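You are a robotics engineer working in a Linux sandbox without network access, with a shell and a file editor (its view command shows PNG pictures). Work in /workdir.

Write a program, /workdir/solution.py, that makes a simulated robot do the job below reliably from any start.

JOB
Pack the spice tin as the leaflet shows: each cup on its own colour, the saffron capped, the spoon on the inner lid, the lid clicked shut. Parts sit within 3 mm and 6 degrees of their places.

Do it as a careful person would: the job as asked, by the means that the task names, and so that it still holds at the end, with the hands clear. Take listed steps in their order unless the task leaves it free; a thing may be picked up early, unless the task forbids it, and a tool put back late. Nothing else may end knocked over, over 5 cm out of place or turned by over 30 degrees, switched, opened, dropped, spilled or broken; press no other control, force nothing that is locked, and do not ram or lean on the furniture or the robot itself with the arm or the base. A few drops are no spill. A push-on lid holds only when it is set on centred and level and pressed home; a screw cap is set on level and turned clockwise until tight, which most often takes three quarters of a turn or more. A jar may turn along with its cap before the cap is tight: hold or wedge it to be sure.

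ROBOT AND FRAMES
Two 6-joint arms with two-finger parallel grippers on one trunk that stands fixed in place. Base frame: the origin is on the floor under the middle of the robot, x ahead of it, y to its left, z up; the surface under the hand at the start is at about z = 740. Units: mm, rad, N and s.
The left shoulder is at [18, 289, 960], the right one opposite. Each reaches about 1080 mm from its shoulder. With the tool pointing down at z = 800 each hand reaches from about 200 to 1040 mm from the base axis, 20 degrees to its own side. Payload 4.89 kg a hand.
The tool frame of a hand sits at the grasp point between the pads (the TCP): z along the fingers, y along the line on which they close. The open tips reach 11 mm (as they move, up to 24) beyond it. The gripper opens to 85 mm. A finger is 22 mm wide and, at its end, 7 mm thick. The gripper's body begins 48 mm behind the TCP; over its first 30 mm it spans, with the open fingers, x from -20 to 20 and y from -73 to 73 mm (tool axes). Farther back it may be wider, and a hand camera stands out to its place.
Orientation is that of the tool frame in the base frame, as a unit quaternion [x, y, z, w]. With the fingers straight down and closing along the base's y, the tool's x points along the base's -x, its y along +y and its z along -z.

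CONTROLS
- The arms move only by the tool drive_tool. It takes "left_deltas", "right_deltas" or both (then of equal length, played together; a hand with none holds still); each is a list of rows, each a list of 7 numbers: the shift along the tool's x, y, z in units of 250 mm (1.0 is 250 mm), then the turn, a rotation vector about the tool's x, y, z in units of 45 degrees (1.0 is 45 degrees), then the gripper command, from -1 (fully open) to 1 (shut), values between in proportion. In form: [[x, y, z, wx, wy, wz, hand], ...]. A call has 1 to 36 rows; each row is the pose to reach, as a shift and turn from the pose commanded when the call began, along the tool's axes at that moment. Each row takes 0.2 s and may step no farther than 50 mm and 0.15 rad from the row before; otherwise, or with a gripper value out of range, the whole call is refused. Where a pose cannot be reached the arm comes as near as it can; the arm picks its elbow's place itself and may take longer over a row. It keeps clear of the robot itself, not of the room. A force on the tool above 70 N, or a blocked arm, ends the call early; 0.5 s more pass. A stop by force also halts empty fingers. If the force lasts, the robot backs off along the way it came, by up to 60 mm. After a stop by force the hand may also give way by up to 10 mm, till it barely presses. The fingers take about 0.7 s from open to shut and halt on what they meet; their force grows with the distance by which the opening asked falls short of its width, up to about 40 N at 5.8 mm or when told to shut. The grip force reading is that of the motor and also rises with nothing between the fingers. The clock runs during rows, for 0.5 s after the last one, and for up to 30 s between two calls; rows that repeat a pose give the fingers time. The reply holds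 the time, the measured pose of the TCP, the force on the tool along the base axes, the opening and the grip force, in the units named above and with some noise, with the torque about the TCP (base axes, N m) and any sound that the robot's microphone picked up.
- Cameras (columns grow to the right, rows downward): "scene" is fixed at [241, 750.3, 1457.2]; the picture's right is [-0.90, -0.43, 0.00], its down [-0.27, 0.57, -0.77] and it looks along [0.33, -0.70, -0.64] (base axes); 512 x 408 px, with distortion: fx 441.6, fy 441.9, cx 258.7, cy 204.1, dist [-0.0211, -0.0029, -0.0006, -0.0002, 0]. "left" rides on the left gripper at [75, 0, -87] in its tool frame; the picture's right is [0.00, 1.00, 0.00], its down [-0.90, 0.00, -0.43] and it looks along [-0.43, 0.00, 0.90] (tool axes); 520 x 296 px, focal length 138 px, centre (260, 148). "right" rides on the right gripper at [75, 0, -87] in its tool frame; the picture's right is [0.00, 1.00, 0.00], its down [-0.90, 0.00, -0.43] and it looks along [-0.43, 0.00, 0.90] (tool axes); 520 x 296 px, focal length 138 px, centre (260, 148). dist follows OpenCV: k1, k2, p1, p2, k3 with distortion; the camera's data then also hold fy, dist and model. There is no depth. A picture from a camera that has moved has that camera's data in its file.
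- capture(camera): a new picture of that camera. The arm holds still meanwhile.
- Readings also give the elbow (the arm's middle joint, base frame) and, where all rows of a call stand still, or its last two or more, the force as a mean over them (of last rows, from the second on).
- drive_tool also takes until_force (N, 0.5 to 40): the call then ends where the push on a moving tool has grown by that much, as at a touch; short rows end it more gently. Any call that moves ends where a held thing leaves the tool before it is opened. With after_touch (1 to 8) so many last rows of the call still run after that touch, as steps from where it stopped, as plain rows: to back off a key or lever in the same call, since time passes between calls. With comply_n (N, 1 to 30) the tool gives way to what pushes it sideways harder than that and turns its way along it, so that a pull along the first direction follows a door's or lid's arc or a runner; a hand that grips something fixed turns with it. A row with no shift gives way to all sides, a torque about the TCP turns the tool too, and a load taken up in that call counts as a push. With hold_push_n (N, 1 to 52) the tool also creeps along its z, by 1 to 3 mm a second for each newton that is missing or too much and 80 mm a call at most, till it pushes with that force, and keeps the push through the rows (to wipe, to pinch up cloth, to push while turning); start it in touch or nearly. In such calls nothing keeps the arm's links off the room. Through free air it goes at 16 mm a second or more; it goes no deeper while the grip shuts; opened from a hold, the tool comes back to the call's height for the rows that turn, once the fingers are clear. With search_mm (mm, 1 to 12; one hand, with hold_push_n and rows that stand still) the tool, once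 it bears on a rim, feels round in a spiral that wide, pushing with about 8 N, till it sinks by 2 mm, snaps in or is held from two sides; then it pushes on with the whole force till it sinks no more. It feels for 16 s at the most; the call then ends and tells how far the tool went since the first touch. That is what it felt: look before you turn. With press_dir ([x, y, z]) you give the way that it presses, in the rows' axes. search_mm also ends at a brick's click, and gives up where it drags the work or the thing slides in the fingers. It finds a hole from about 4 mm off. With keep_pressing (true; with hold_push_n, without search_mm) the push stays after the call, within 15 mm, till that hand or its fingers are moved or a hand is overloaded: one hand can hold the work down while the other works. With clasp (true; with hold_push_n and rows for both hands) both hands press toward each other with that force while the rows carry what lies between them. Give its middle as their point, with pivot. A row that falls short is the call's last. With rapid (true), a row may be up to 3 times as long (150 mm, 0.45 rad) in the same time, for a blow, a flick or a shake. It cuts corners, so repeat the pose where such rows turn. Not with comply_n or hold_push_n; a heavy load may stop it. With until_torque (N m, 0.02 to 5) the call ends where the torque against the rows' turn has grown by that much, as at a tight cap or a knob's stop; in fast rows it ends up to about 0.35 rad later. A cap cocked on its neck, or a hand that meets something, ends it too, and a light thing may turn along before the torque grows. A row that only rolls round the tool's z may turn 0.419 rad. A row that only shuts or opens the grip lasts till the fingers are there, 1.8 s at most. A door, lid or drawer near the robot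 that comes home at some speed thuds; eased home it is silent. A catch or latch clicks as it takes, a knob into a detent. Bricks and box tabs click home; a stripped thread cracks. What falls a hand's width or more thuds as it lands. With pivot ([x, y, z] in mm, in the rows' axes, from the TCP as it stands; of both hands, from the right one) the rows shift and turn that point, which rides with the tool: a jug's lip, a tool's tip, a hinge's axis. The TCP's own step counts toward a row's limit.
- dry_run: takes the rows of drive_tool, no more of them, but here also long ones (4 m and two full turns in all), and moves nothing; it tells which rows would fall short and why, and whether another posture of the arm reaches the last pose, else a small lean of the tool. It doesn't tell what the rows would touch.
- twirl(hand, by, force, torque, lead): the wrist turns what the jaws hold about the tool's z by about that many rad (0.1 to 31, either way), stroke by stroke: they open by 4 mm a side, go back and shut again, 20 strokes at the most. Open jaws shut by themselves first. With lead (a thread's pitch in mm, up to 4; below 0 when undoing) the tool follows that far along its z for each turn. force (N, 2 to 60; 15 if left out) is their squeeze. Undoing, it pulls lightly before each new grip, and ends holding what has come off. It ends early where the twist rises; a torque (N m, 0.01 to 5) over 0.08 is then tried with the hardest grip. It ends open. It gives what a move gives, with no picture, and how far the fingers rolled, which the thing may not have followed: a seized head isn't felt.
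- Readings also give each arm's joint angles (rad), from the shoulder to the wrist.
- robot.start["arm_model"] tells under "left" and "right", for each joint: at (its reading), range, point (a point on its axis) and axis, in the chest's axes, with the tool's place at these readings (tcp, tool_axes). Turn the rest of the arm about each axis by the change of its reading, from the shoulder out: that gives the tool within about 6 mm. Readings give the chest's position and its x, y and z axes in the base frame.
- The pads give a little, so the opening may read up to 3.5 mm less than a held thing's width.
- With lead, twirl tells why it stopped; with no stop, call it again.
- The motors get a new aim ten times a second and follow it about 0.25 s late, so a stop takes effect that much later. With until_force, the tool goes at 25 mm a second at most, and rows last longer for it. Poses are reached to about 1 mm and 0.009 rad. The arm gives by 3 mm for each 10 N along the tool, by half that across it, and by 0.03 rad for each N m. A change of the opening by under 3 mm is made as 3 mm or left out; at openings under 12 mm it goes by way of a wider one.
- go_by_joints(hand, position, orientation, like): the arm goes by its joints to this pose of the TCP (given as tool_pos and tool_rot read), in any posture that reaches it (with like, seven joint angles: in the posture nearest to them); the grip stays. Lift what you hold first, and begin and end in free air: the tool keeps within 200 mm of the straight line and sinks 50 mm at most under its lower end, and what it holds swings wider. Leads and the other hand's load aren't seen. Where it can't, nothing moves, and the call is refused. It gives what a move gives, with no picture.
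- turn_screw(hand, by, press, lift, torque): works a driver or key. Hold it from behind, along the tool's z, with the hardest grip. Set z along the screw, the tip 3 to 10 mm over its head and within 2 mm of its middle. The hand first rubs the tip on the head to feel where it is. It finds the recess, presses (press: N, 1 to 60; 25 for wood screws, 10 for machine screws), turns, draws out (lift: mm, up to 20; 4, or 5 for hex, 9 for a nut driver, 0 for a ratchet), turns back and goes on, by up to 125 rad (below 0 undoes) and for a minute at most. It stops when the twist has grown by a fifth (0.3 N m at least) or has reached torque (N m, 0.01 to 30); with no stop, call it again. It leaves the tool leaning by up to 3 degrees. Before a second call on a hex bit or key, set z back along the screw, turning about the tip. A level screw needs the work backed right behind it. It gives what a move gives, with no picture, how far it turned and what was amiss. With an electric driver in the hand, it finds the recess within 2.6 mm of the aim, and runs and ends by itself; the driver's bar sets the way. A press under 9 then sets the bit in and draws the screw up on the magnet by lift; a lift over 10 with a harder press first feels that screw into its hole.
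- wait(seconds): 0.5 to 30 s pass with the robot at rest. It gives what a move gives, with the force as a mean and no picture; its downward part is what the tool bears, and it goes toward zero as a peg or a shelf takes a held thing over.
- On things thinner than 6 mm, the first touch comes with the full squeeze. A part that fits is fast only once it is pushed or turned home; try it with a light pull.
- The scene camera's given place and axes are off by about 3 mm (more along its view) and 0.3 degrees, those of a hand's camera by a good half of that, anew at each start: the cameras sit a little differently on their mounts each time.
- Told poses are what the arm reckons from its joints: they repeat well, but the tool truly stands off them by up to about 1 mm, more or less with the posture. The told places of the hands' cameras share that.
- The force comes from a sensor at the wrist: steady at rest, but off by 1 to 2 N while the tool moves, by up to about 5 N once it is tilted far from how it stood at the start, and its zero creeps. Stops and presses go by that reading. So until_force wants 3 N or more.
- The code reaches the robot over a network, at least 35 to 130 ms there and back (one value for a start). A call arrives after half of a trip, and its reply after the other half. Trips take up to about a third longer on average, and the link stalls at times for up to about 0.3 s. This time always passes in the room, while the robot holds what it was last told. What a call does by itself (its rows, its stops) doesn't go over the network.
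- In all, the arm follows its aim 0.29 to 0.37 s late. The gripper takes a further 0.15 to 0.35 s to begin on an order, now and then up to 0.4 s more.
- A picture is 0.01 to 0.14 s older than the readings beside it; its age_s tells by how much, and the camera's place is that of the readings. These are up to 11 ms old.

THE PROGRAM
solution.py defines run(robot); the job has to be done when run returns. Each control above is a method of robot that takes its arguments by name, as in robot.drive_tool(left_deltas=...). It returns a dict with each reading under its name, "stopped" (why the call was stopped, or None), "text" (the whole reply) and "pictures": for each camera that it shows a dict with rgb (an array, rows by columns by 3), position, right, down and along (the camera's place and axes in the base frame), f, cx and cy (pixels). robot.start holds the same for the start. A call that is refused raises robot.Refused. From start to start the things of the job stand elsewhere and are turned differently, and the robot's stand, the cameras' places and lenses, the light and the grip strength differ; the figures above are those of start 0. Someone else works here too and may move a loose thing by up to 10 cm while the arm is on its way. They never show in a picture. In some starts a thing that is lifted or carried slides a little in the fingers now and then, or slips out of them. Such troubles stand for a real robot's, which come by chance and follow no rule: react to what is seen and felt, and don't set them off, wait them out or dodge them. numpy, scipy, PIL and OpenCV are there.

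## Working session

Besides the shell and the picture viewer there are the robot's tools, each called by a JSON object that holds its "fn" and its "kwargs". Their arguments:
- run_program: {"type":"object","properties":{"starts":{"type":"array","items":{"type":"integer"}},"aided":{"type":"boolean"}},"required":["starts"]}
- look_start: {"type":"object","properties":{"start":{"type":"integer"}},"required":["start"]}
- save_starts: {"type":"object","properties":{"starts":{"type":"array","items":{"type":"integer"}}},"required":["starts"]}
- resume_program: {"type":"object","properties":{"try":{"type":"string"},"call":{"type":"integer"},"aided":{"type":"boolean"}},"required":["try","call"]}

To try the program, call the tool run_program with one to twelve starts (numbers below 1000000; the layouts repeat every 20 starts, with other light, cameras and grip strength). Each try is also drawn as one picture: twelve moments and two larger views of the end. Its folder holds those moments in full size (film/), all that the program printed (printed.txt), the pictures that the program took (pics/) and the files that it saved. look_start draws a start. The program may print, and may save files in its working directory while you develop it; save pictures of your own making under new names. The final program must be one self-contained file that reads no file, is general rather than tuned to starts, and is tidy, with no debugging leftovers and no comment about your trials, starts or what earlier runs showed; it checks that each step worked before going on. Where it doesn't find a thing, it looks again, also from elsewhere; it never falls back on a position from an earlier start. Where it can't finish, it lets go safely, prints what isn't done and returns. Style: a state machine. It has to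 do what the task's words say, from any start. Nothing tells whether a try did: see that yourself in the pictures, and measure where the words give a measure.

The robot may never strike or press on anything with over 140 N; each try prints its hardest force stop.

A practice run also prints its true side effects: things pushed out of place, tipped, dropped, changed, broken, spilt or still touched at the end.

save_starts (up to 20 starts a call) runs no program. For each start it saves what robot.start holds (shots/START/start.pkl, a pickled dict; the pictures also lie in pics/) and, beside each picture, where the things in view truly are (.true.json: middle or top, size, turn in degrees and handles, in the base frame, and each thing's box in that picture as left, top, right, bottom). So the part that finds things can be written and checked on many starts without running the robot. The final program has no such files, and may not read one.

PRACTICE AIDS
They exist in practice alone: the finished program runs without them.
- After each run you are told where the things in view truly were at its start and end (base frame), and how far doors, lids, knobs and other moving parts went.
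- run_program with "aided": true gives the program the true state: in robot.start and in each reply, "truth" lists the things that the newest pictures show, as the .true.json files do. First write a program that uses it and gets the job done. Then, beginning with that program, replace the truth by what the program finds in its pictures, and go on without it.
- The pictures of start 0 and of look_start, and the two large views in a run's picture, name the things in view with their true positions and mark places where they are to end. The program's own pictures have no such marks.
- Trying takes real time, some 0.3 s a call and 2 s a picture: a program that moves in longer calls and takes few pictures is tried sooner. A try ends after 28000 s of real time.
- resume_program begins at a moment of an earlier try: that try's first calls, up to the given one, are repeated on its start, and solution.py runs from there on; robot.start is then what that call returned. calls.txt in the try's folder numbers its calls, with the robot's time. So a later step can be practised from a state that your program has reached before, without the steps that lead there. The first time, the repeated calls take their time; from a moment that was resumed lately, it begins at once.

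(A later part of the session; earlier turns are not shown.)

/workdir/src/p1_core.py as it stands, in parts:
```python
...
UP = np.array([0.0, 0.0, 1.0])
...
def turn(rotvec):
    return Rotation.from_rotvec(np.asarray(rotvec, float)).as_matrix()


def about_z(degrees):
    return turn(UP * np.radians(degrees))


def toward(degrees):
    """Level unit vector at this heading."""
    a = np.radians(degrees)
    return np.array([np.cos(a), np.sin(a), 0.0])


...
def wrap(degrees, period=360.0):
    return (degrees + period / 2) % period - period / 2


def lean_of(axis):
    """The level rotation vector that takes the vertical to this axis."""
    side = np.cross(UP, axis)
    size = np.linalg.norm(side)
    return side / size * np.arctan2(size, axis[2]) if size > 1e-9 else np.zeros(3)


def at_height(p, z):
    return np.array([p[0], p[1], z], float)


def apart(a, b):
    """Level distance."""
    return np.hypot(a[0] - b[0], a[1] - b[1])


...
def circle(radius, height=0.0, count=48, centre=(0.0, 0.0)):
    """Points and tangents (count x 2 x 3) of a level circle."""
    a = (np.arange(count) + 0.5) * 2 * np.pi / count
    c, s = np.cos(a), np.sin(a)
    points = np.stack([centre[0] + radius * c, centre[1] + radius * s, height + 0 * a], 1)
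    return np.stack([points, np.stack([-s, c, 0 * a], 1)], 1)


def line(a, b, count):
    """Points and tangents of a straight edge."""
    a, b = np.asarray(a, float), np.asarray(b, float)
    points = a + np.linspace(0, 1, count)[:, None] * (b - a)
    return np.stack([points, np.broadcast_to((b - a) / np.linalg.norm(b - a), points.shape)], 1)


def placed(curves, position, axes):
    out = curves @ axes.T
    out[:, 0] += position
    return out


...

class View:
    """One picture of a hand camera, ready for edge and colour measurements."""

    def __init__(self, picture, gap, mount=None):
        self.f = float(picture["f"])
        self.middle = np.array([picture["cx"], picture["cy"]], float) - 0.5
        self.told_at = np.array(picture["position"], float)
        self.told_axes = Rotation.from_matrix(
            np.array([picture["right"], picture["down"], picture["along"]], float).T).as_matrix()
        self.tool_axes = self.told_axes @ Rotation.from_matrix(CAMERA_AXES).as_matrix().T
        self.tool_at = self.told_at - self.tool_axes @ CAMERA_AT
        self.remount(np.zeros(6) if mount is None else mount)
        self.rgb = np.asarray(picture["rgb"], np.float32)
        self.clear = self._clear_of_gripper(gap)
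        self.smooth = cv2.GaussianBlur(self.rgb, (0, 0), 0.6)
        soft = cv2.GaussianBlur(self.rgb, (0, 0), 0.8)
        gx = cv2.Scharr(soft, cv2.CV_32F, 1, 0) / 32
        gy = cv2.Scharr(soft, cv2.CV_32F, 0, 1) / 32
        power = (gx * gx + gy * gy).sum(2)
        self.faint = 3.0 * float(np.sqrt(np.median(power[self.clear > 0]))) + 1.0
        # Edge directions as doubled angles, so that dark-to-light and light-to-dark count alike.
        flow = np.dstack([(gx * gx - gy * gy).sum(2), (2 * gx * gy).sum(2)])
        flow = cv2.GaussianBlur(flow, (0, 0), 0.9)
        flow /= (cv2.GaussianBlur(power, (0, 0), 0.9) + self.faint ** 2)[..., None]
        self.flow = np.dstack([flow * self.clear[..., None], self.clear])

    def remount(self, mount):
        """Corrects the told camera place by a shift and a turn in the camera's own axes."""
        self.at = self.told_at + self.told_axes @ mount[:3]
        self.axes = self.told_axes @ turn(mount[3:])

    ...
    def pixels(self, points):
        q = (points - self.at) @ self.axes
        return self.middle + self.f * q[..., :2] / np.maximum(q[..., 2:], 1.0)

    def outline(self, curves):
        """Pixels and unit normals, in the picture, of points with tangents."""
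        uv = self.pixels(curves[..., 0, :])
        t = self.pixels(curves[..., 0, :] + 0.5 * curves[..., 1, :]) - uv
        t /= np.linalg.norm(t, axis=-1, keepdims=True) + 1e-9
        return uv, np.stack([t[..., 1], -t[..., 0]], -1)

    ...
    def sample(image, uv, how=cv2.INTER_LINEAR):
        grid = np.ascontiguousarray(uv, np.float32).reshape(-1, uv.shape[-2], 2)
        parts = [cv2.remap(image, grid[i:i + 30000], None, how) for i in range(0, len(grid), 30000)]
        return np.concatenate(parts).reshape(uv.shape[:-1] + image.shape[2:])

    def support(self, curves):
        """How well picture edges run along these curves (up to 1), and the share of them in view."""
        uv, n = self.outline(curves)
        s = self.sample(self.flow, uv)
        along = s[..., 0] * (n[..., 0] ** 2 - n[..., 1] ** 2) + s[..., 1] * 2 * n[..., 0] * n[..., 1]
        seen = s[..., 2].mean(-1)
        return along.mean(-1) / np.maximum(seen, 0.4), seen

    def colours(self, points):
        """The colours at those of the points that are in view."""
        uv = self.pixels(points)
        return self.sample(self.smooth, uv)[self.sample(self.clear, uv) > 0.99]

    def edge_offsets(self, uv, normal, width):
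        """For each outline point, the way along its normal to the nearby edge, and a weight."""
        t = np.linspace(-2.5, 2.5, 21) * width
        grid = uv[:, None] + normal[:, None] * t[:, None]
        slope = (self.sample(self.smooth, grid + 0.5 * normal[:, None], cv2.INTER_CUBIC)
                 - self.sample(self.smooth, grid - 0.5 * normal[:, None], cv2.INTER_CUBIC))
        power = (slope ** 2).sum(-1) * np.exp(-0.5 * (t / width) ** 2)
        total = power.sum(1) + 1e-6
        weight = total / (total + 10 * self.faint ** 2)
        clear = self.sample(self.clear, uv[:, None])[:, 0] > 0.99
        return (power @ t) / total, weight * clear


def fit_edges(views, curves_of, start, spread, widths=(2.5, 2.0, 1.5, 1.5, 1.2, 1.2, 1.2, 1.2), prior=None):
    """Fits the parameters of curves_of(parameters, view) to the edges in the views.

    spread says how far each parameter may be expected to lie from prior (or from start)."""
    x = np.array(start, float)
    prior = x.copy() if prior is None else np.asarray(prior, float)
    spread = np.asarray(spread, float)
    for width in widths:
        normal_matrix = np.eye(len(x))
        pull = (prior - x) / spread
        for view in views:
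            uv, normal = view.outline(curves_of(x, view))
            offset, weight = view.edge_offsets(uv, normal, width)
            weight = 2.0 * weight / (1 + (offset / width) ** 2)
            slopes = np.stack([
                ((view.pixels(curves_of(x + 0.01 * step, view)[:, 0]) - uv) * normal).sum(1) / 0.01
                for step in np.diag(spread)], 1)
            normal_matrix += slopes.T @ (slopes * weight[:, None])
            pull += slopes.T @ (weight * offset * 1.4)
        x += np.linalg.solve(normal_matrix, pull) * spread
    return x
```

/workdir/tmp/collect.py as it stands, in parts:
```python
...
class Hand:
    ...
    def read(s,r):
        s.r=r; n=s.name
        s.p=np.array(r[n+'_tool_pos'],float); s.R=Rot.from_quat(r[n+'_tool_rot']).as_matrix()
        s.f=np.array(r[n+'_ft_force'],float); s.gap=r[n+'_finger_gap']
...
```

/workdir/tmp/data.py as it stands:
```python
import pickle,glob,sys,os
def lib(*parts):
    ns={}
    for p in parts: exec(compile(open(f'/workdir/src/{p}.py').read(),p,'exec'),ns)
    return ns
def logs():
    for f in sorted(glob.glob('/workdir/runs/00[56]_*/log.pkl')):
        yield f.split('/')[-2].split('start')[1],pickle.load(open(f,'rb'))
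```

View /workdir/tmp/a.png

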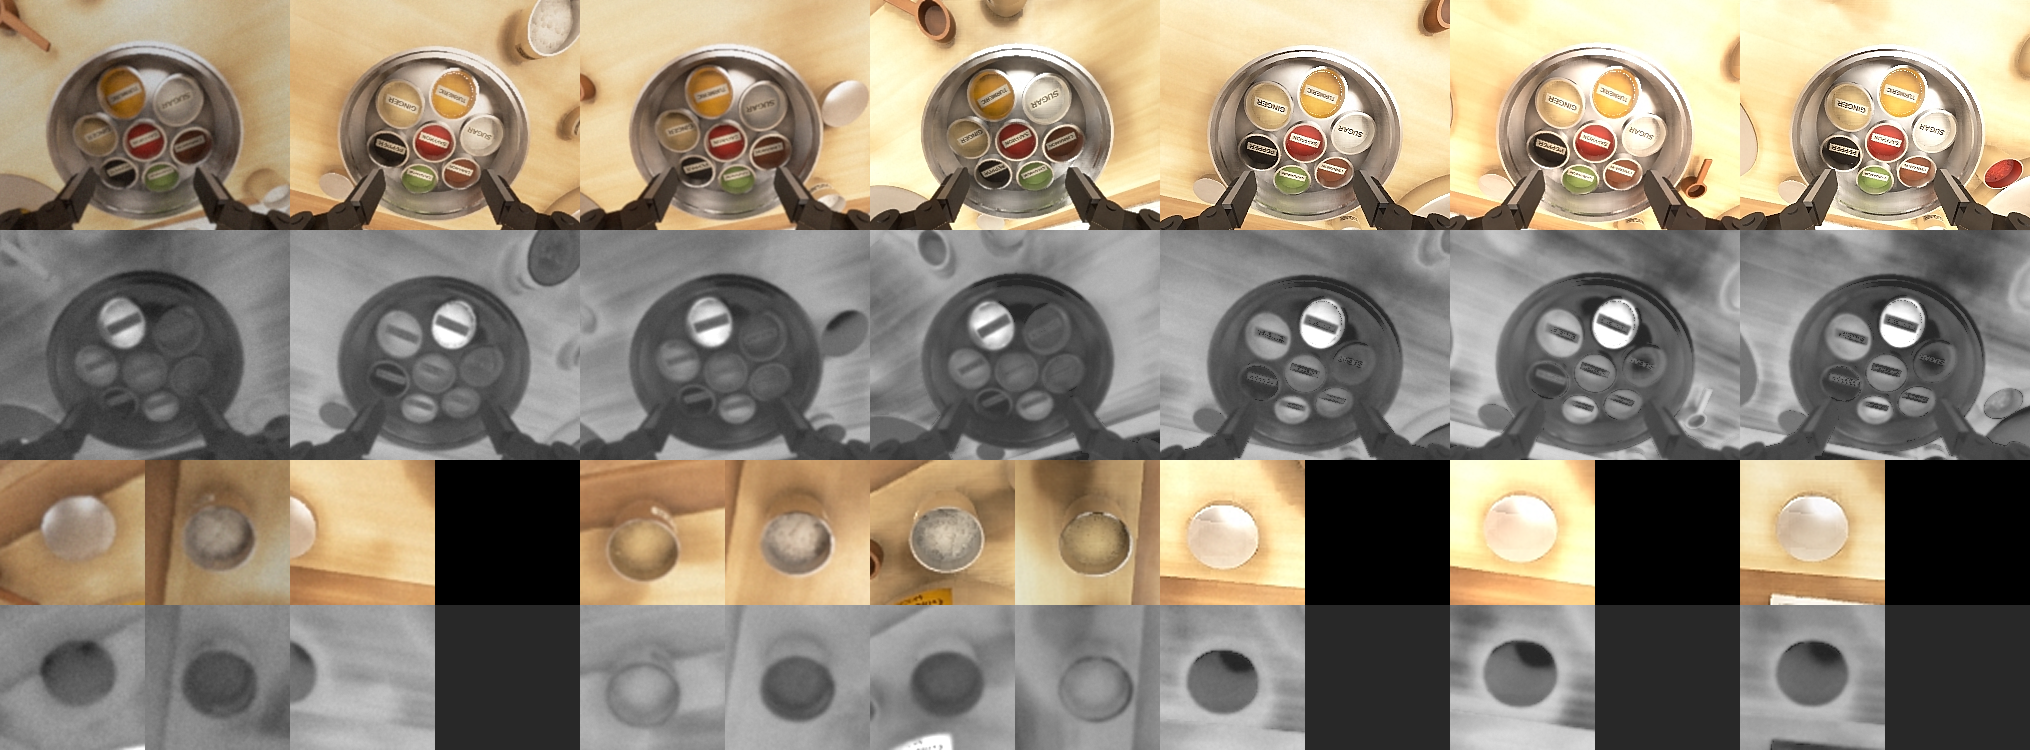

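```bash
cd /workdir; python3 - <<'E'
s=open('src/p1_core.py').read()
s=s.replace('''    def edge_offsets(self, uv, normal, width):
        """For each outline point, the way along its normal to the nearby edge, and a weight."""
''','''    def edge_offsets(self, uv, normal, width, steel):
        """For each outline point, the way along its normal to the nearby edge, and a weight.

        Where steel is set, only a change from grey (inside) to wood (outside) is an edge."""
''')
s=s.replace('''        power = (slope ** 2).sum(-1) * np.exp(-0.5 * (t / width) ** 2)
''','''        power = np.where(steel[:, None], 9 * np.maximum(slope @ YELLOW, 0) ** 2, (slope ** 2).sum(-1))
        power = power * np.exp(-0.5 * (t / width) ** 2)
''')
s=s.replace('''return uv, np.stack([t[..., 1], -t[..., 0]], -1)''','''return uv, np.stack([-t[..., 1], t[..., 0]], -1)''')
s=s.replace("def fit_edges(views, curves_of, start,","def fit_edges(views, curves_of, steel, start,")
s=s.replace("view.edge_offsets(uv, normal, width)","view.edge_offsets(uv, normal, width, steel)")
s=s.replace('''class View:''','''YELLOW = np.array([0.3, 0.7, -1.0], np.float32)


class View:''')
open('src/p1_core.py','w').write(s)
E
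cat > tmp/cal.py <<'E'
import sys; sys.path.insert(0,'tmp')
from data import *
globals().update(lib('p0_head','p1_core'))
np.set_printoptions(precision=2,suppress=True,linewidth=200)
res=[]
for s,L in logs():
    for h in ('left','right'):
        ls=[l for l in L if l['tag']=='spice tin' and l['hand']==h]
        V=[View(l['pic'],85) for l in ls]; c=np.array(ls[0]['truth']['spice tin']['centre'])
        def cur(x,v):
            v.remount(x[:6])
            cs=[circle(x[9],808,160),circle(x[10],x[11],32)]+[circle(x[10],x[11],32,x[12]*toward(a)) for a in range(0,360,60)]
            return placed(np.concatenate(cs),[x[6],x[7],0],about_z(x[8]))
        steel=np.arange(160+7*32)<160
        x=fit_edges(V,cur,steel,[0]*6+[c[0],c[1],0,100,26,766,63],[2]*3+[.004]*3+[3,3,2,1,1,2,1],widths=(4,4,3,3,2,2,1.5,1.5,1.2,1.2,1.2,1.2,1.2))
        sup=[v.support(cur(x,v))[0] for v in V]
        x[3:6]=np.degrees(x[3:6]); x[6:8]-=c[:2]; res.append(x)
        print(s,h[0],x,np.array(sup))
res=np.array(res); print(res.mean(0)); print(res.std(0))
E
python3 tmp/cal.py
```

```text
20 l [  0.41   1.81   2.02  -0.22  -0.07  -0.03   0.91   0.57   0.12  99.32  25.85 769.39  63.63] [0.69 0.66 0.63 0.68]
20 r [  1.97   1.6   -1.85   0.08  -0.02  -0.07  -0.33   0.28   0.23  99.65  26.38 768.7   64.04] [0.76 0.75 0.76 0.76]
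31 l [  0.38  -0.21  -1.53  -0.2    0.04  -0.     0.04  -0.59   0.18 100.19  26.54 769.55  63.68] [0.7  0.73 0.7  0.74]
31 r [  0.94   0.37  -2.39   0.17  -0.07  -0.06   0.69  -0.17   0.28  99.17  26.01 768.77  63.72] [0.77 0.77 0.75 0.75]
1 l [  0.03   0.31   0.03  -0.17   0.19   0.12   0.12  -1.62   0.24  99.76  26.91 769.77  63.39] [0.77 0.8  0.73 0.81]
1 r [  0.02   1.85  -0.4    0.04  -0.09  -0.03   0.37  -0.41   0.32  99.33  26.3  768.9   63.76] [0.77 0.79 0.78 0.79]
14 l [ -0.97   1.63  -2.67  -0.07  -0.02  -0.    -0.16   1.28   0.28  99.42  26.51 769.37  63.25] [0.74 0.77 0.77 0.83]
14 r [ -0.26   0.97   0.52   0.36  -0.11  -0.06  -0.99   1.05  -0.01 100.16  27.02 767.67  64.43] [0.79 0.79 0.77 0.79]
16 l [ -0.41  -1.11  -0.6   -0.25  -0.02   0.02  -1.39   0.48   0.51  98.9   26.32 770.12  63.18] [0.73 0.76 0.7  0.79]
16 r [ -0.88   2.23   0.44   0.27  -0.1   -0.04  -0.43  -0.6    0.36  99.43  26.51 768.73  63.76] [0.77 0.78 0.79 0.8 ]
17 l [  0.75  -0.34  -3.31  -0.27  -0.16  -0.1   -0.67   0.61   0.01 100.08  25.94 769.3   63.86] [0.64 0.69 0.67 0.7 ]
17 r [  0.61   2.41   1.88   0.13   0.06   0.02  -0.01   0.68   0.03  99.76  26.42 768.31  64.06] [0.75 0.78 0.75 0.78]
18 l [  0.45   1.84  -1.25  -0.19  -0.44  -0.23   0.54   0.87   0.44  99.46  26.89 769.7   63.16] [0.78 0.8  0.79 0.81]
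18 r [  1.35   1.01  -0.53   0.35   0.04  -0.03  -0.2    0.82   0.14  99.64  26.47 768.75  63.97] [0.78 0.76 0.78 0.79]
19 l [  0.31   1.48   1.66  -0.05  -0.25  -0.12  -0.54   0.1    0.14  99.43  25.7  768.94  63.79] [0.66 0.7  0.73 0.74]
19 r [  1.44   1.81  -0.85   0.02   0.09   0.01   0.28  -0.17   0.3   99.63  26.26 768.96  64.03] [0.76 0.77 0.76 0.79]
22 l [ -1.37   0.18   0.95   0.01  -0.19  -0.06  -0.9    0.69   0.44  99.41  25.89 770.25  63.44] [0.68 0.66 0.66 0.71]
22 r [ -0.14  -0.51  -1.45   0.12   0.01   0.01  -0.89   0.2    0.05  99.79  25.79 768.95  63.94] [0.71 0.74 0.75 0.76]
25 l [ -2.38   1.66  -0.81  -0.28   0.1    0.1    0.43   0.74   0.16  99.14  26.51 769.45  63.27] [0.76 0.79 0.77 0.79]
25 r [ -0.19  -0.38  -1.47  -0.02  -0.07   0.01  -0.18   0.6    0.12  99.67  26.05 768.74  63.96] [0.76 0.74 0.77 0.75]
3 l [ -0.22   1.98  -1.29  -0.21  -0.12  -0.06  -0.72  -0.96   0.2   98.69  25.77 769.74  63.01] [0.76 0.78 0.76 0.79]
3 r [  0.92   0.4    2.76   0.05  -0.19  -0.12  -0.46  -0.06   0.05 100.47  26.79 768.07  64.52] [0.77 0.78 0.81 0.75]
32 l [  0.23   2.03   0.28  -0.07  -0.23  -0.1    1.28  -0.55   0.08  99.38  26.34 769.58  64.06] [0.73 0.76 0.7  0.76]
32 r [  1.01   1.15   0.81  -0.05   0.06   0.06  -0.5    0.19   0.17  98.73  26.43 768.83  63.39] [0.77 0.77 0.77 0.81]
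8 l [ -0.8    1.03   0.83  -0.17   0.05   0.04   0.86   0.11   0.1   99.79  26.6  769.18  63.5 ] [0.77 0.82 0.76 0.84]
8 r [ -0.53  -0.02   1.08   0.24   0.19   0.11   0.01   0.42   0.22  99.53  26.9  768.1   64.1 ] [0.8  0.81 0.79 0.79]
9 l [  1.74   0.34  -0.77  -0.01  -0.32  -0.19  -0.79  -0.53   0.2   99.63  26.92 769.28  63.9 ] [0.8  0.79 0.76 0.83]
9 r [  0.86   1.87  -0.41   0.23  -0.    -0.02  -0.14  -0.22   0.29  99.43  26.32 768.44  63.66] [0.76 0.78 0.71 0.81]
[  0.19   0.98  -0.3   -0.01  -0.06  -0.03  -0.13   0.14   0.2   99.54  26.37 769.05  63.73]
[0.95 0.96 1.46 0.19 0.14 0.08 0.63 0.65 0.13 0.4  0.38 0.61 0.37]
```

```bash
cd /workdir; cat > tmp/dims.py <<'E'
import sys; sys.path.insert(0,'tmp')
from data import *
globals().update(lib('p0_head','p1_core'))
np.set_printoptions(precision=2,suppress=True,linewidth=200)
from collections import defaultdict
R=defaultdict(list)
for s,L in logs():
    for h in ('left','right'):
        ls=[l for l in L if l['tag']=='spice tin' and l['hand']==h]
        V=[View(l['pic'],85) for l in ls]; c=np.array(ls[0]['truth']['spice tin']['centre'])
        def cur(x,v):
            v.remount(x[:6])
            cs=[circle(99.8,808,160),circle(26.3,769,32)]+[circle(26.3,769,32,63.6*toward(a)) for a in range(0,360,60)]
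            return placed(np.concatenate(cs),[x[6],x[7],0],about_z(x[8]))
        steel=np.arange(160+7*32)<160
        x=fit_edges(V,cur,steel,[0]*6+[c[0],c[1],0],[2]*3+[.004]*3+[3,3,2],widths=(4,4,3,3,2,2,1.5,1.5,1.2,1.2,1.2))
        mount=x[:6]
        for n in set(l['tag'] for l in L if l['hand']==h)-{'survey','spice tin'}:
            ls=[l for l in L if l['tag']==n and l['hand']==h]; t=ls[0]['truth'][n]
            if t['tilt'] or t['centre']!=ls[-1]['truth'][n]['centre']: continue
            V=[View(l['pic'],85,mount) for l in ls]; c=np.array(t['centre'])
            if 'spoon' in n: c=c-20*toward(t['yaw'])
            opts={'spice tin lid':[(103.5,785,1),(103.5,785,0),(15,808,0)],'flat inner lid':[(96,752,1),(96,752,0),(19.5,767,0)],'small cup lid':[(26.7,763,1),(26.7,763,0)],'spice spoon':[(15,769,0)]}.get(n,[(24,790,1),(23.3,790,0)])
            for r,z,st in opts:
                N=120 if r>50 else 48
                cur=lambda x,v: placed(circle(x[3],0,N),x[:3],np.eye(3))
                x=fit_edges(V,cur,np.full(N,bool(st)),[c[0],c[1],z,r],[3,3,3,2],widths=(2,2,1.5,1.5,1.2,1.2,1.2))
                R[(n,r,st)].append([*(x[:2]-c[:2]),x[2],x[3],min(v.support(cur(x,v))[0] for v in V)])
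for k in sorted(R): a=np.array(R[k]); print(k,len(a),a.mean(0),a.std(0),'min sup %.2f'%a[:,4].min())
E
python3 tmp/dims.py
```

```text
('cardamom cup', 23.3, 0) 13 [  0.02   0.13 789.71  22.29   0.9 ] [0.75 0.81 0.36 0.19 0.04] min sup 0.82
('cardamom cup', 24, 1) 13 [ -0.02  -0.01 790.58  24.58   0.75] [0.78 0.77 0.34 0.12 0.08] min sup 0.63
('cinnamon cup', 23.3, 0) 9 [  0.21   0.06 790.31  22.22   0.92] [0.49 0.49 0.19 0.18 0.01] min sup 0.90
('cinnamon cup', 24, 1) 9 [ -0.03   0.05 791.32  24.25   0.85] [0.51 0.45 0.18 0.11 0.02] min sup 0.81
('flat inner lid', 19.5, 0) 14 [  0.25  -0.56 765.43  19.25   0.72] [0.5  0.47 0.47 0.18 0.04] min sup 0.66
('flat inner lid', 96, 0) 14 [ -0.08   0.24 753.8   95.84   0.57] [0.5  0.58 0.46 0.17 0.12] min sup 0.32
('flat inner lid', 96, 1) 14 [ -0.07   0.17 753.8   95.85   0.57] [0.52 0.64 0.41 0.15 0.12] min sup 0.32
('ginger cup', 23.3, 0) 13 [  0.06  -0.01 789.01  22.78   0.7 ] [0.76 0.83 0.41 0.25 0.06] min sup 0.57
('ginger cup', 24, 1) 13 [ -0.09  -0.12 790.4   24.82   0.53] [0.72 0.77 0.32 0.11 0.09] min sup 0.38
('pepper cup', 23.3, 0) 11 [ -0.1    0.08 790.29  22.17   0.94] [0.53 0.52 0.39 0.21 0.01] min sup 0.92
('pepper cup', 24, 1) 11 [ -0.26   0.17 790.82  23.72   0.9 ] [0.49 0.53 0.62 0.24 0.02] min sup 0.86
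('saffron cup', 23.3, 0) 9 [ -0.27   0.07 789.69  22.13   0.92] [0.68 0.72 0.43 0.18 0.02] min sup 0.87
('saffron cup', 24, 1) 9 [ -0.41  -0.1  790.59  24.26   0.81] [0.69 0.73 0.28 0.11 0.06] min sup 0.71
('small cup lid', 26.7, 0) 12 [  0.33  -0.11 762.46  27.15   0.62] [0.62 0.59 0.33 0.06 0.04] min sup 0.57
('small cup lid', 26.7, 1) 12 [  0.31  -0.16 762.19  27.51   0.61] [0.65 0.65 0.24 0.24 0.04] min sup 0.56
('spice spoon', 15, 0) 12 [  0.07   0.14 769.41  12.99   0.84] [0.52 0.4  1.02 0.56 0.06] min sup 0.70
('spice tin lid', 15, 0) 12 [ -0.15   0.1  804.21  15.15   0.77] [0.8  0.63 0.85 0.21 0.03] min sup 0.70
('spice tin lid', 103.5, 0) 12 [  0.13   0.15 782.16 103.07   0.77] [0.82 0.63 0.31 0.17 0.04] min sup 0.68
('spice tin lid', 103.5, 1) 12 [  0.31   0.14 781.95 103.21   0.77] [0.85 0.62 0.44 0.17 0.04] min sup 0.68
('sugar cup', 23.3, 0) 14 [  0.39   0.05 789.82  22.95   0.62] [0.84 0.81 0.46 0.21 0.07] min sup 0.49
('sugar cup', 24, 1) 14 [ -0.2   -0.09 790.64  24.04   0.56] [0.81 0.81 0.35 0.13 0.09] min sup 0.39
('turmeric cup', 23.3, 0) 8 [  0.17   0.08 790.28  22.18   0.86] [0.6  0.5  0.29 0.24 0.03] min sup 0.81
('turmeric cup', 24, 1) 8 [  0.14   0.21 791.21  25.23   0.51] [0.48 0.5  0.11 0.19 0.08] min sup 0.43
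```

```bash
cd /workdir; cat >> tmp/data.py <<'E'
import numpy as np
def true_top(t,board):
    """true reference point and axis"""
    c=np.array(t['centre'],float); n=t['name']; ax=np.array([0,0,1.])
    if t['tilt']:
        d=c-board; ex=abs(d[0])-185; ey=abs(d[1])-410
        u=np.array([np.sign(d[0]),0,0]) if ex>ey else np.array([0,np.sign(d[1]),0])
        a=np.radians(t['tilt']); ax=ax*np.cos(a)+u*np.sin(a)
    if 'spoon' in n: return c-20*np.array([np.cos(np.radians(t['yaw'])),np.sin(np.radians(t['yaw'])),0])+ax*9.7,ax
    h={'spice tin lid':3.2,'flat inner lid':-4.8,'small cup lid':6,'spice tin':29}.get(n,20)
    return c+ax*h,ax
E
cat > tmp/col.py <<'E'
import sys; sys.path.insert(0,'tmp')
from data import *
globals().update(lib('p0_head','p1_core'))
np.set_printoptions(precision=2,suppress=True,linewidth=200)
from collections import defaultdict
R=defaultdict(list)
for s,L in logs():
    for l in L:
        if l['tag']=='spice tin': continue
        v=View(l['pic'],85); board=np.array(l['truth']['spice board']['centre'])
        px=v.rgb[v.clear>0]; ref=np.median(px,0)
        for n,t in l['truth'].items():
            if not('cup' in n or 'spoon' in n) or 'juice' in n or l['tag'] not in ('survey',n): continue
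            c,ax=true_top(t,board)
            d=c-v.at
            if np.hypot(*d[:2])>-d[2]*0.9: continue
            r={'spice spoon':14.5,'small cup lid':16}.get(n,12)
            pts=placed(np.concatenate([circle(r,0,16),circle(r*(1 if 'spoon' in n else .5),0,8)]),c,turn(lean_of(ax)))[:,0]
            col=v.colours(pts)
            if len(col)<20: continue
            m=np.median(col,0)
            lg=np.log((m+8)/(ref+8))
            R[n].append([lg[0]-lg[1],lg[1]-lg[2],lg.mean(),*np.diff(-np.log(m+8)),np.log(m+8).mean()])
for k in sorted(R):
    a=np.array(R[k]); print('%-14s'%k,len(a),a.mean(0),a.std(0)); print(' '*18,a.min(0),a.max(0))
E
python3 tmp/col.py
```

```text
cardamom cup   59 [-0.2   0.25 -0.57 -0.04  0.53  4.63] [0.03 0.04 0.15 0.04 0.04 0.17]
                   [-0.28  0.17 -0.92 -0.13  0.45  4.24] [-0.09  0.34 -0.23  0.04  0.63  4.95]
cinnamon cup   61 [ 0.3   0.03 -0.58  0.47  0.3   4.61] [0.04 0.04 0.11 0.03 0.03 0.16]
                   [ 0.2  -0.06 -0.83  0.41  0.23  4.17] [ 0.43  0.11 -0.39  0.54  0.37  4.99]
ginger cup     61 [ 0.    0.05 -0.15  0.17  0.34  5.03] [0.03 0.03 0.13 0.04 0.03 0.15]
                   [-0.07 -0.02 -0.45  0.08  0.25  4.71] [0.09 0.15 0.11 0.27 0.42 5.42]
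pepper cup     60 [-0.05 -0.18 -0.85  0.13  0.1   4.33] [0.04 0.03 0.14 0.03 0.03 0.19]
                   [-0.11 -0.25 -1.4   0.08 -0.03  3.73] [ 0.04 -0.12 -0.6   0.19  0.18  4.69]
saffron cup    66 [ 0.72 -0.07 -0.83  0.88  0.21  4.38] [0.05 0.04 0.18 0.05 0.03 0.2 ]
                   [ 0.53 -0.15 -1.17  0.72  0.14  4.05] [ 0.81  0.04 -0.48  1.    0.29  4.84]
small cup lid  60 [-0.07 -0.14  0.07  0.08  0.09  5.3 ] [0.04 0.05 0.11 0.04 0.05 0.15]
                   [-0.22 -0.29 -0.27 -0.01 -0.    4.99] [ 0.01 -0.03  0.36  0.15  0.17  5.57]
spice spoon    69 [ 0.16  0.08 -0.31  0.33  0.36  4.87] [0.05 0.06 0.16 0.06 0.07 0.21]
                   [ 0.05 -0.03 -0.86  0.22  0.22  4.17] [ 0.3   0.29 -0.06  0.48  0.58  5.28]
sugar cup      60 [-0.06 -0.12 -0.06  0.09  0.13  5.13] [0.04 0.05 0.14 0.04 0.04 0.14]
                   [-0.14 -0.22 -0.35 -0.01  0.03  4.81] [0.02 0.   0.24 0.18 0.19 5.41]
turmeric cup   65 [ 0.1   0.67 -0.24  0.27  0.95  4.94] [0.06 0.12 0.11 0.07 0.13 0.16]
                   [-0.08  0.39 -0.55  0.07  0.64  4.58] [ 0.2   0.88 -0.05  0.41  1.18  5.27]
```

```bash
cd /workdir; cat > src/p0_head.py <<'E'
from dataclasses import dataclass

import cv2
import numpy as np
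from scipy.ndimage import maximum_filter
from scipy.spatial.transform import Rotation

E
cat > src/p2_things.py <<'E'
# ------------------------------------------------------------------ the parts

BOARD = 750.0       # top of the board that the parts lie on
TABLE = 740.0


@dataclass(frozen=True, eq=False)
class Shape:
    """A round part, described from the middle of its top edge."""
    edge: np.ndarray        # the curves that pictures show of it
    steel: np.ndarray       # which of their points part steel from wood
    radius: float
    height: float           # of the top edge over the part's foot
    lean: float             # its tilt in degrees when it stands over the board's edge
    lean_drop: float        # how much lower its top edge is then
    patch: np.ndarray       # where its colour is read
    crown: float = 0.0      # how far a knob or ring stands over the top edge


def make_shape(circles, radius, height, lean, lean_drop, patch, crown=0.0):
    edge = np.concatenate([circle(r, z, n) for r, z, n, _ in circles])
    steel = np.concatenate([np.full(n, is_steel) for _, _, n, is_steel in circles])
    patch = np.concatenate([circle(r, z, 12) for r, z in patch])
    return Shape(edge, steel, radius, height, lean, lean_drop, patch, crown)


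CUP = make_shape([(22.6, 0, 48, False)], 24.0, 40.0, 19, 5, [(12, 0), (6, 0)])
CAP = make_shape([(27.2, 0, 48, True)], 27.0, 12.5, 19, 2, [(16, 0), (8, 0)])
SPOON = make_shape([(13.4, 0, 32, False)], 16.0, 19.5, 33, 11, [(14.5, 0)])
INNER_LID = make_shape([(95.9, 0, 96, True), (19.3, 12, 32, False)], 96.0, 3.7, 5, 0, [(19, 10)], 13.0)
LID = make_shape([(103.2, 0, 96, True), (15.1, 22.5, 32, False)], 103.5, 32.0, 5, 0, [(7, 24)], 26.0)

# Each part's shape and colour: log(R/G), log(G/B) and log(brightness / the picture's brightness).
PARTS = {
    "saffron": (CUP, (0.88, 0.21, -0.83)),
    "cinnamon": (CUP, (0.47, 0.30, -0.58)),
    "cardamom": (CUP, (-0.04, 0.53, -0.57)),
    "pepper": (CUP, (0.13, 0.10, -0.88)),
    "ginger": (CUP, (0.17, 0.34, -0.15)),
    "turmeric": (CUP, (0.27, 0.92, -0.24)),
    "sugar": (CUP, (0.09, 0.13, -0.06)),
    "cap": (CAP, (0.08, 0.09, 0.07)),
    "spoon": (SPOON, (0.35, 0.36, -0.35)),
    "inner lid": (INNER_LID, (0.22, 0.60, -0.25)),
    "lid": (LID, (0.08, 0.05, -0.80)),
}
HANDLE_END, HANDLE_WIDTH = 56.0, 10.0
HANDLE = np.concatenate([line((20, y, -0.5), (HANDLE_END - 3, y, -0.5), 12)
                         for y in (-HANDLE_WIDTH / 2, HANDLE_WIDTH / 2)])


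@dataclass
class Pose:
    at: np.ndarray          # the middle of the top edge
    axis: np.ndarray
    yaw: float = 0.0        # matters for the spoon (its handle) and the tin (from label to back)
    score: float = 0.0

    @property
    def axes(self):
        return turn(lean_of(self.axis)) @ about_z(self.yaw)

    @property
    def tilt(self):
        return float(np.degrees(np.linalg.norm(lean_of(self.axis))))


def colour_code(view, points):
    colours = view.colours(points)
    if len(colours) < 0.6 * len(points):
        return None
    r, g, b = np.log(np.median(colours, 0) + 8)
    return np.array([r - g, g - b, (r + g + b) / 3 - view.brightness])


def colour_misfit(code, name):
    """Squared distance, in usual spreads, of a colour from that of this part."""
    wanted = np.array(PARTS[name][1])
    spread = np.array([0.06, 0.06, 0.2]) + np.array([0.06, 0.12, 0.0]) * np.abs(wanted)
    return float((((code - wanted) / spread) ** 2).sum())


def steepness(view, points):
    """A view's worth for these places: 1 straight below it, 0 where it looks too flatly."""
    ray = points - view.at
    cosine = -ray[..., 2] / np.linalg.norm(ray, axis=-1)
    return np.clip((cosine - 0.57) / 0.35, 0, 1)


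def joint_support(views, curves, places):
    """The views' mean support for the same curves set at each of these places."""
    total, weight = np.zeros(len(places)), np.full(len(places), 0.1)
    shift = np.stack([places, 0 * places], 1)[:, None].astype(np.float32)
    for view in views:
        worth = steepness(view, places) * (view.sample(view.frame, view.pixels(places)[None])[0] > 0)
        near = worth > 0
        if near.any():
            support, seen = view.support(curves.astype(np.float32) + shift[near])
            worth = worth[near] * np.clip(2.5 * seen - 1, 0, 1)
            total[near] += worth * support
            weight[near] += worth
    return total / weight


def part_colour(views, shape, pose):
    points = placed(shape.patch, pose.at, pose.axes)[:, 0]
    codes = [(colour_code(view, points), steepness(view, pose.at)) for view in views]
    codes = [(code, worth) for code, worth in codes if code is not None and worth > 0]
    if not codes:
        return None
    return np.average([code for code, _ in codes], 0, [worth ** 2 for _, worth in codes])


def search_shape(views, shape, middle, reach, count):
    """The likeliest poses of a shape within reach (x, y) of middle: upright or leaning."""
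    step = 3.0
    xs, ys = (c + np.arange(-r, r + 0.1, step) for c, r in zip(middle, reach))
    grid = np.stack([*np.meshgrid(xs, ys, indexing="ij"), np.zeros((len(xs), len(ys)))], -1).reshape(-1, 3)
    top = BOARD + shape.height
    rough = joint_support(views, shape.edge[::3], grid + UP * (top - shape.lean_drop / 2))
    rough = maximum_filter(rough.reshape(len(xs), len(ys)), 3).ravel()
    chosen = np.argsort(-rough)[:max(600, len(grid) // 16)]
    stances = [(top, UP, 1.0), (top - BOARD + TABLE, UP, 0.9)]
    stances += [(top - shape.lean_drop, turn(toward(a) * np.radians(shape.lean)) @ UP, 0.95)
                for a in range(0, 360, 45)]
    scores = np.array([
        odds * joint_support(views, placed(shape.edge[::2], 0, turn(lean_of(axis))), grid[chosen] + UP * z)
        for z, axis, odds in stances])
    found = []
    for i in np.argsort(-scores.max(0)):
        if all(apart(grid[chosen[i]], other.at) > 0.6 * shape.radius for other in found):
            z, axis, _ = stances[scores[:, i].argmax()]
            found.append(Pose(grid[chosen[i]] + UP * z, axis, score=scores[:, i].max()))
            if len(found) == count:
                break
    return found


def aim_handle(views, pose):
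    """Sets a spoon pose's yaw to where its handle points; gives the evidence for a handle there."""
    best = -np.inf
    yaws = np.arange(0, 360, 3.0)
    level = turn(lean_of(pose.axis))
    curves = np.array([placed(HANDLE, pose.at, level @ about_z(a)) for a in yaws])
    total = weight = 0.0
    for view in views:
        worth = steepness(view, pose.at)
        support, seen = view.support(curves)
        core = view.sample(view.smooth, view.pixels((curves[:, :12, 0] + curves[:, 12:, 0]) / 2))
        redness = np.log((core[..., 0] + 8) / (core[..., 1] + 8))
        total = total + worth * seen * (support + np.clip(4 * (redness - 0.2), -0.5, 0.5).mean(1))
        weight = weight + worth * seen
    evidence = total / (weight + 0.1)
    pose.yaw = float(yaws[np.argmax(evidence)])
    return float(np.max(evidence))


def fit_part(views, shape, pose):
    """Fits a pose closely; its score is the support in the view that agrees least."""
    views = [view for view in views if steepness(view, pose.at) > 0.1
             and view.support(placed(shape.edge, pose.at, pose.axes))[1] > 0.5]
    if not views:
        return Pose(pose.at, pose.axis, pose.yaw, 0.0)
    edge, steel = shape.edge, shape.steel
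    if shape is SPOON:
        edge, steel = np.concatenate([edge, HANDLE]), np.zeros(len(edge) + len(HANDLE), bool)

    def curves_of(x, _):
        return placed(edge, x[:3], turn([x[3], x[4], 0]) @ about_z(x[5]))

    tilt = np.radians(shape.lean) * 0.6
    x = fit_edges(views, curves_of, steel, [*pose.at, *lean_of(pose.axis)[:2], pose.yaw],
                  [4, 4, 4, tilt, tilt, 8])
    score = min(float(view.support(curves_of(x, view))[0]) for view in views)
    return Pose(x[:3], turn([x[3], x[4], 0]) @ UP, x[5], score)


def find_parts(views, names, middle, reach, taken):
    """Finds the named parts near middle. taken lists (place, radius) of what is known to be there."""
    offers = []
    for shape in {PARTS[name][0] for name in names}:
        kin = [name for name in names if PARTS[name][0] is shape]
        for pose in search_shape(views, shape, middle, reach, 14 + 2 * len(kin)):
            if pose.score < 0.2 or any(apart(pose.at, at) < r + shape.radius - 12 for at, r in taken):
                continue
            if shape is SPOON:
                aim_handle(views, pose)
            pose = fit_part(views, shape, pose)
            code = part_colour(views, shape, pose)
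            if code is None:
                continue
            value = joint_support(views, placed(shape.edge, 0, pose.axes), pose.at[None])[0]
            if shape is SPOON:
                value = 0.6 * value + 0.4 * min(aim_handle(views, Pose(pose.at, pose.axis)), 1.0)
            low = TABLE + shape.height - 3 - 0.2 * shape.lean_drop - pose.at[2]
            value -= 0.03 * max(low, pose.at[2] - BOARD - shape.height - 3, 0)
            offers += [(value - 0.015 * colour_misfit(code, name), name, pose) for name in kin]
    found = {}
    for value, name, pose in sorted(offers, key=lambda o: (PARTS[o[1]][0].radius < 50, -o[0])):
        radius = PARTS[name][0].radius
        if value > 0.25 and name not in found and all(
                apart(pose.at, other.at) > radius + PARTS[n][0].radius - 12 for n, other in found.items()):
            found[name] = Pose(pose.at, pose.axis, pose.yaw, value)
    DEBUG.append(offers)
    return found
DEBUG=[]


# ------------------------------------------------------------------ the tin

TIN_RADIUS, TIN_TOP, TIN_FLOOR, TIN_LEDGE = 100.0, BOARD + 58, BOARD + 4, BOARD + 50
SEAT_TOP, SEAT_PITCH = BOARD + 19, 63.5
SEAT_HEADINGS = {"cardamom": 0, "cinnamon": 60, "sugar": 120, "turmeric": 180, "ginger": 240, "pepper": 300}
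SEATS = {"saffron": np.zeros(3), **{name: SEAT_PITCH * toward(a) for name, a in SEAT_HEADINGS.items()}}
TIN_RIM = circle(99.7, TIN_TOP, 160)


def seat_rings(names):
    return [circle(26.3, SEAT_TOP, 32, SEATS[name]) for name in names]


def calibrate(views, tin):
    """Fits the empty tin and the camera's mount together, from views turned about the tin."""
    edge = np.concatenate([TIN_RIM] + seat_rings(SEATS))

    def curves_of(x, view):
        view.remount(x[3:])
        return placed(edge, [x[0], x[1], 0], about_z(x[2]))

    x = fit_edges(views, curves_of, np.arange(len(edge)) < len(TIN_RIM), [*tin.at[:2], tin.yaw] + [0] * 6,
                  [4, 4, 4] + [2] * 3 + [0.004] * 3, widths=(4, 4, 3, 3, 2, 2, 1.5, 1.5, 1.2, 1.2, 1.2))
    score = min(float(view.support(curves_of(x, view))[0]) for view in views)
    return Pose(at_height(x, TIN_TOP), UP, x[2], score), x[3:]
E
python3 - <<'E'
s=open('/workdir/src/p1_core.py').read()
s=s.replace('''        self.smooth = cv2''','''        self.frame = np.ones_like(self.clear)
        self.brightness = float(np.log(np.median(self.rgb[self.clear > 0], 0) + 8).mean())
        self.smooth = cv2''')
open('/workdir/src/p1_core.py','w').write(s)
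E
cat >> tmp/data.py <<'E'
NAME={'small cup lid':'cap','spice spoon':'spoon','flat inner lid':'inner lid','spice tin lid':'lid'}
for n in 'saffron cinnamon cardamom pepper ginger turmeric sugar'.split(): NAME[n+' cup']=n
def mounts(ns,L):
    M={}
    for h in ('left','right'):
        ls=[l for l in L if l['tag']=='spice tin' and l['hand']==h]
        c=np.array(ls[0]['truth']['spice tin']['centre'])
        M[h]=ns['calibrate']([ns['View'](l['pic'],85) for l in ls],ns['Pose'](c,ns['UP']))[1]
    return M
E
cat > tmp/t_survey.py <<'E'
import sys,time; sys.path.insert(0,'tmp')
from data import *
ns=lib('p0_head','p1_core','p2_things'); globals().update(ns)
np.set_printoptions(precision=2,suppress=True,linewidth=200)
for s,L in logs():
    M=mounts(ns,L)
    ls=[l for l in L if l['tag']=='survey']; T=ls[0]['truth']; board=np.array(T['spice board']['centre']); tin=np.array(T['spice tin']['centre'])
    V=[View(l['pic'],85,M[l['hand']]) for l in ls]
    t0=time.time(); F=find_parts(V,list(PARTS),tin[:2]+[-30,0],(230,520),[(tin,100)]); dt=time.time()-t0
    offers=ns['DEBUG'][-1]
    out=[]
    for tn,n in NAME.items():
        c,ax=true_top(T[tn],board)
        wrong=max([o[0] for o in offers if o[1]==n and apart(o[2].at,c)>25]+[-9])
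        if n not in F: out.append(f'{n} MISSING'); continue
        e=np.linalg.norm(F[n].at-c); a=np.degrees(np.arccos(min(1,F[n].axis@ax)))
        extra=' yaw%.0f'%wrap(F[n].yaw-T[tn]['yaw']) if n=='spoon' else ''
        out.append('%s %.2f/%.2f'%(n[:4],F[n].score,max(wrong,0))+(' ERR %.0fmm %.0fdeg'%(e,a) if e>4 or a>7 else '')+extra)
    print(s,'%.0fs'%dt,'|'.join(out))
E
python3 tmp/t_survey.py
```

```text
Traceback (most recent call last):
  File "/workdir/tmp/t_survey.py", line 9, in <module>
    t0=time.time(); F=find_parts(V,list(PARTS),tin[:2]+[-30,0],(230,520),[(tin,100)]); dt=time.time()-t0
                      ~~~~~~~~~~^^^^^^^^^^^^^^^^^^^^^^^^^^^^^^^^^^^^^^^^^^^^^^^^^^^^^
  File "p2_things", line 183, in find_parts
  File "p2_things", line 120, in search_shape
  File "p2_things", line 95, in joint_support
  File "p1_core", line 142, in sample
cv2.error: OpenCV(4.12.0) /io/opencv/modules/imgproc/src/imgwarp.cpp:1713: error: (-215:Assertion failed) dst.cols < SHRT_MAX && dst.rows < SHRT_MAX && src.cols < SHRT_MAX && src.rows < SHRT_MAX in function 'remap'
```

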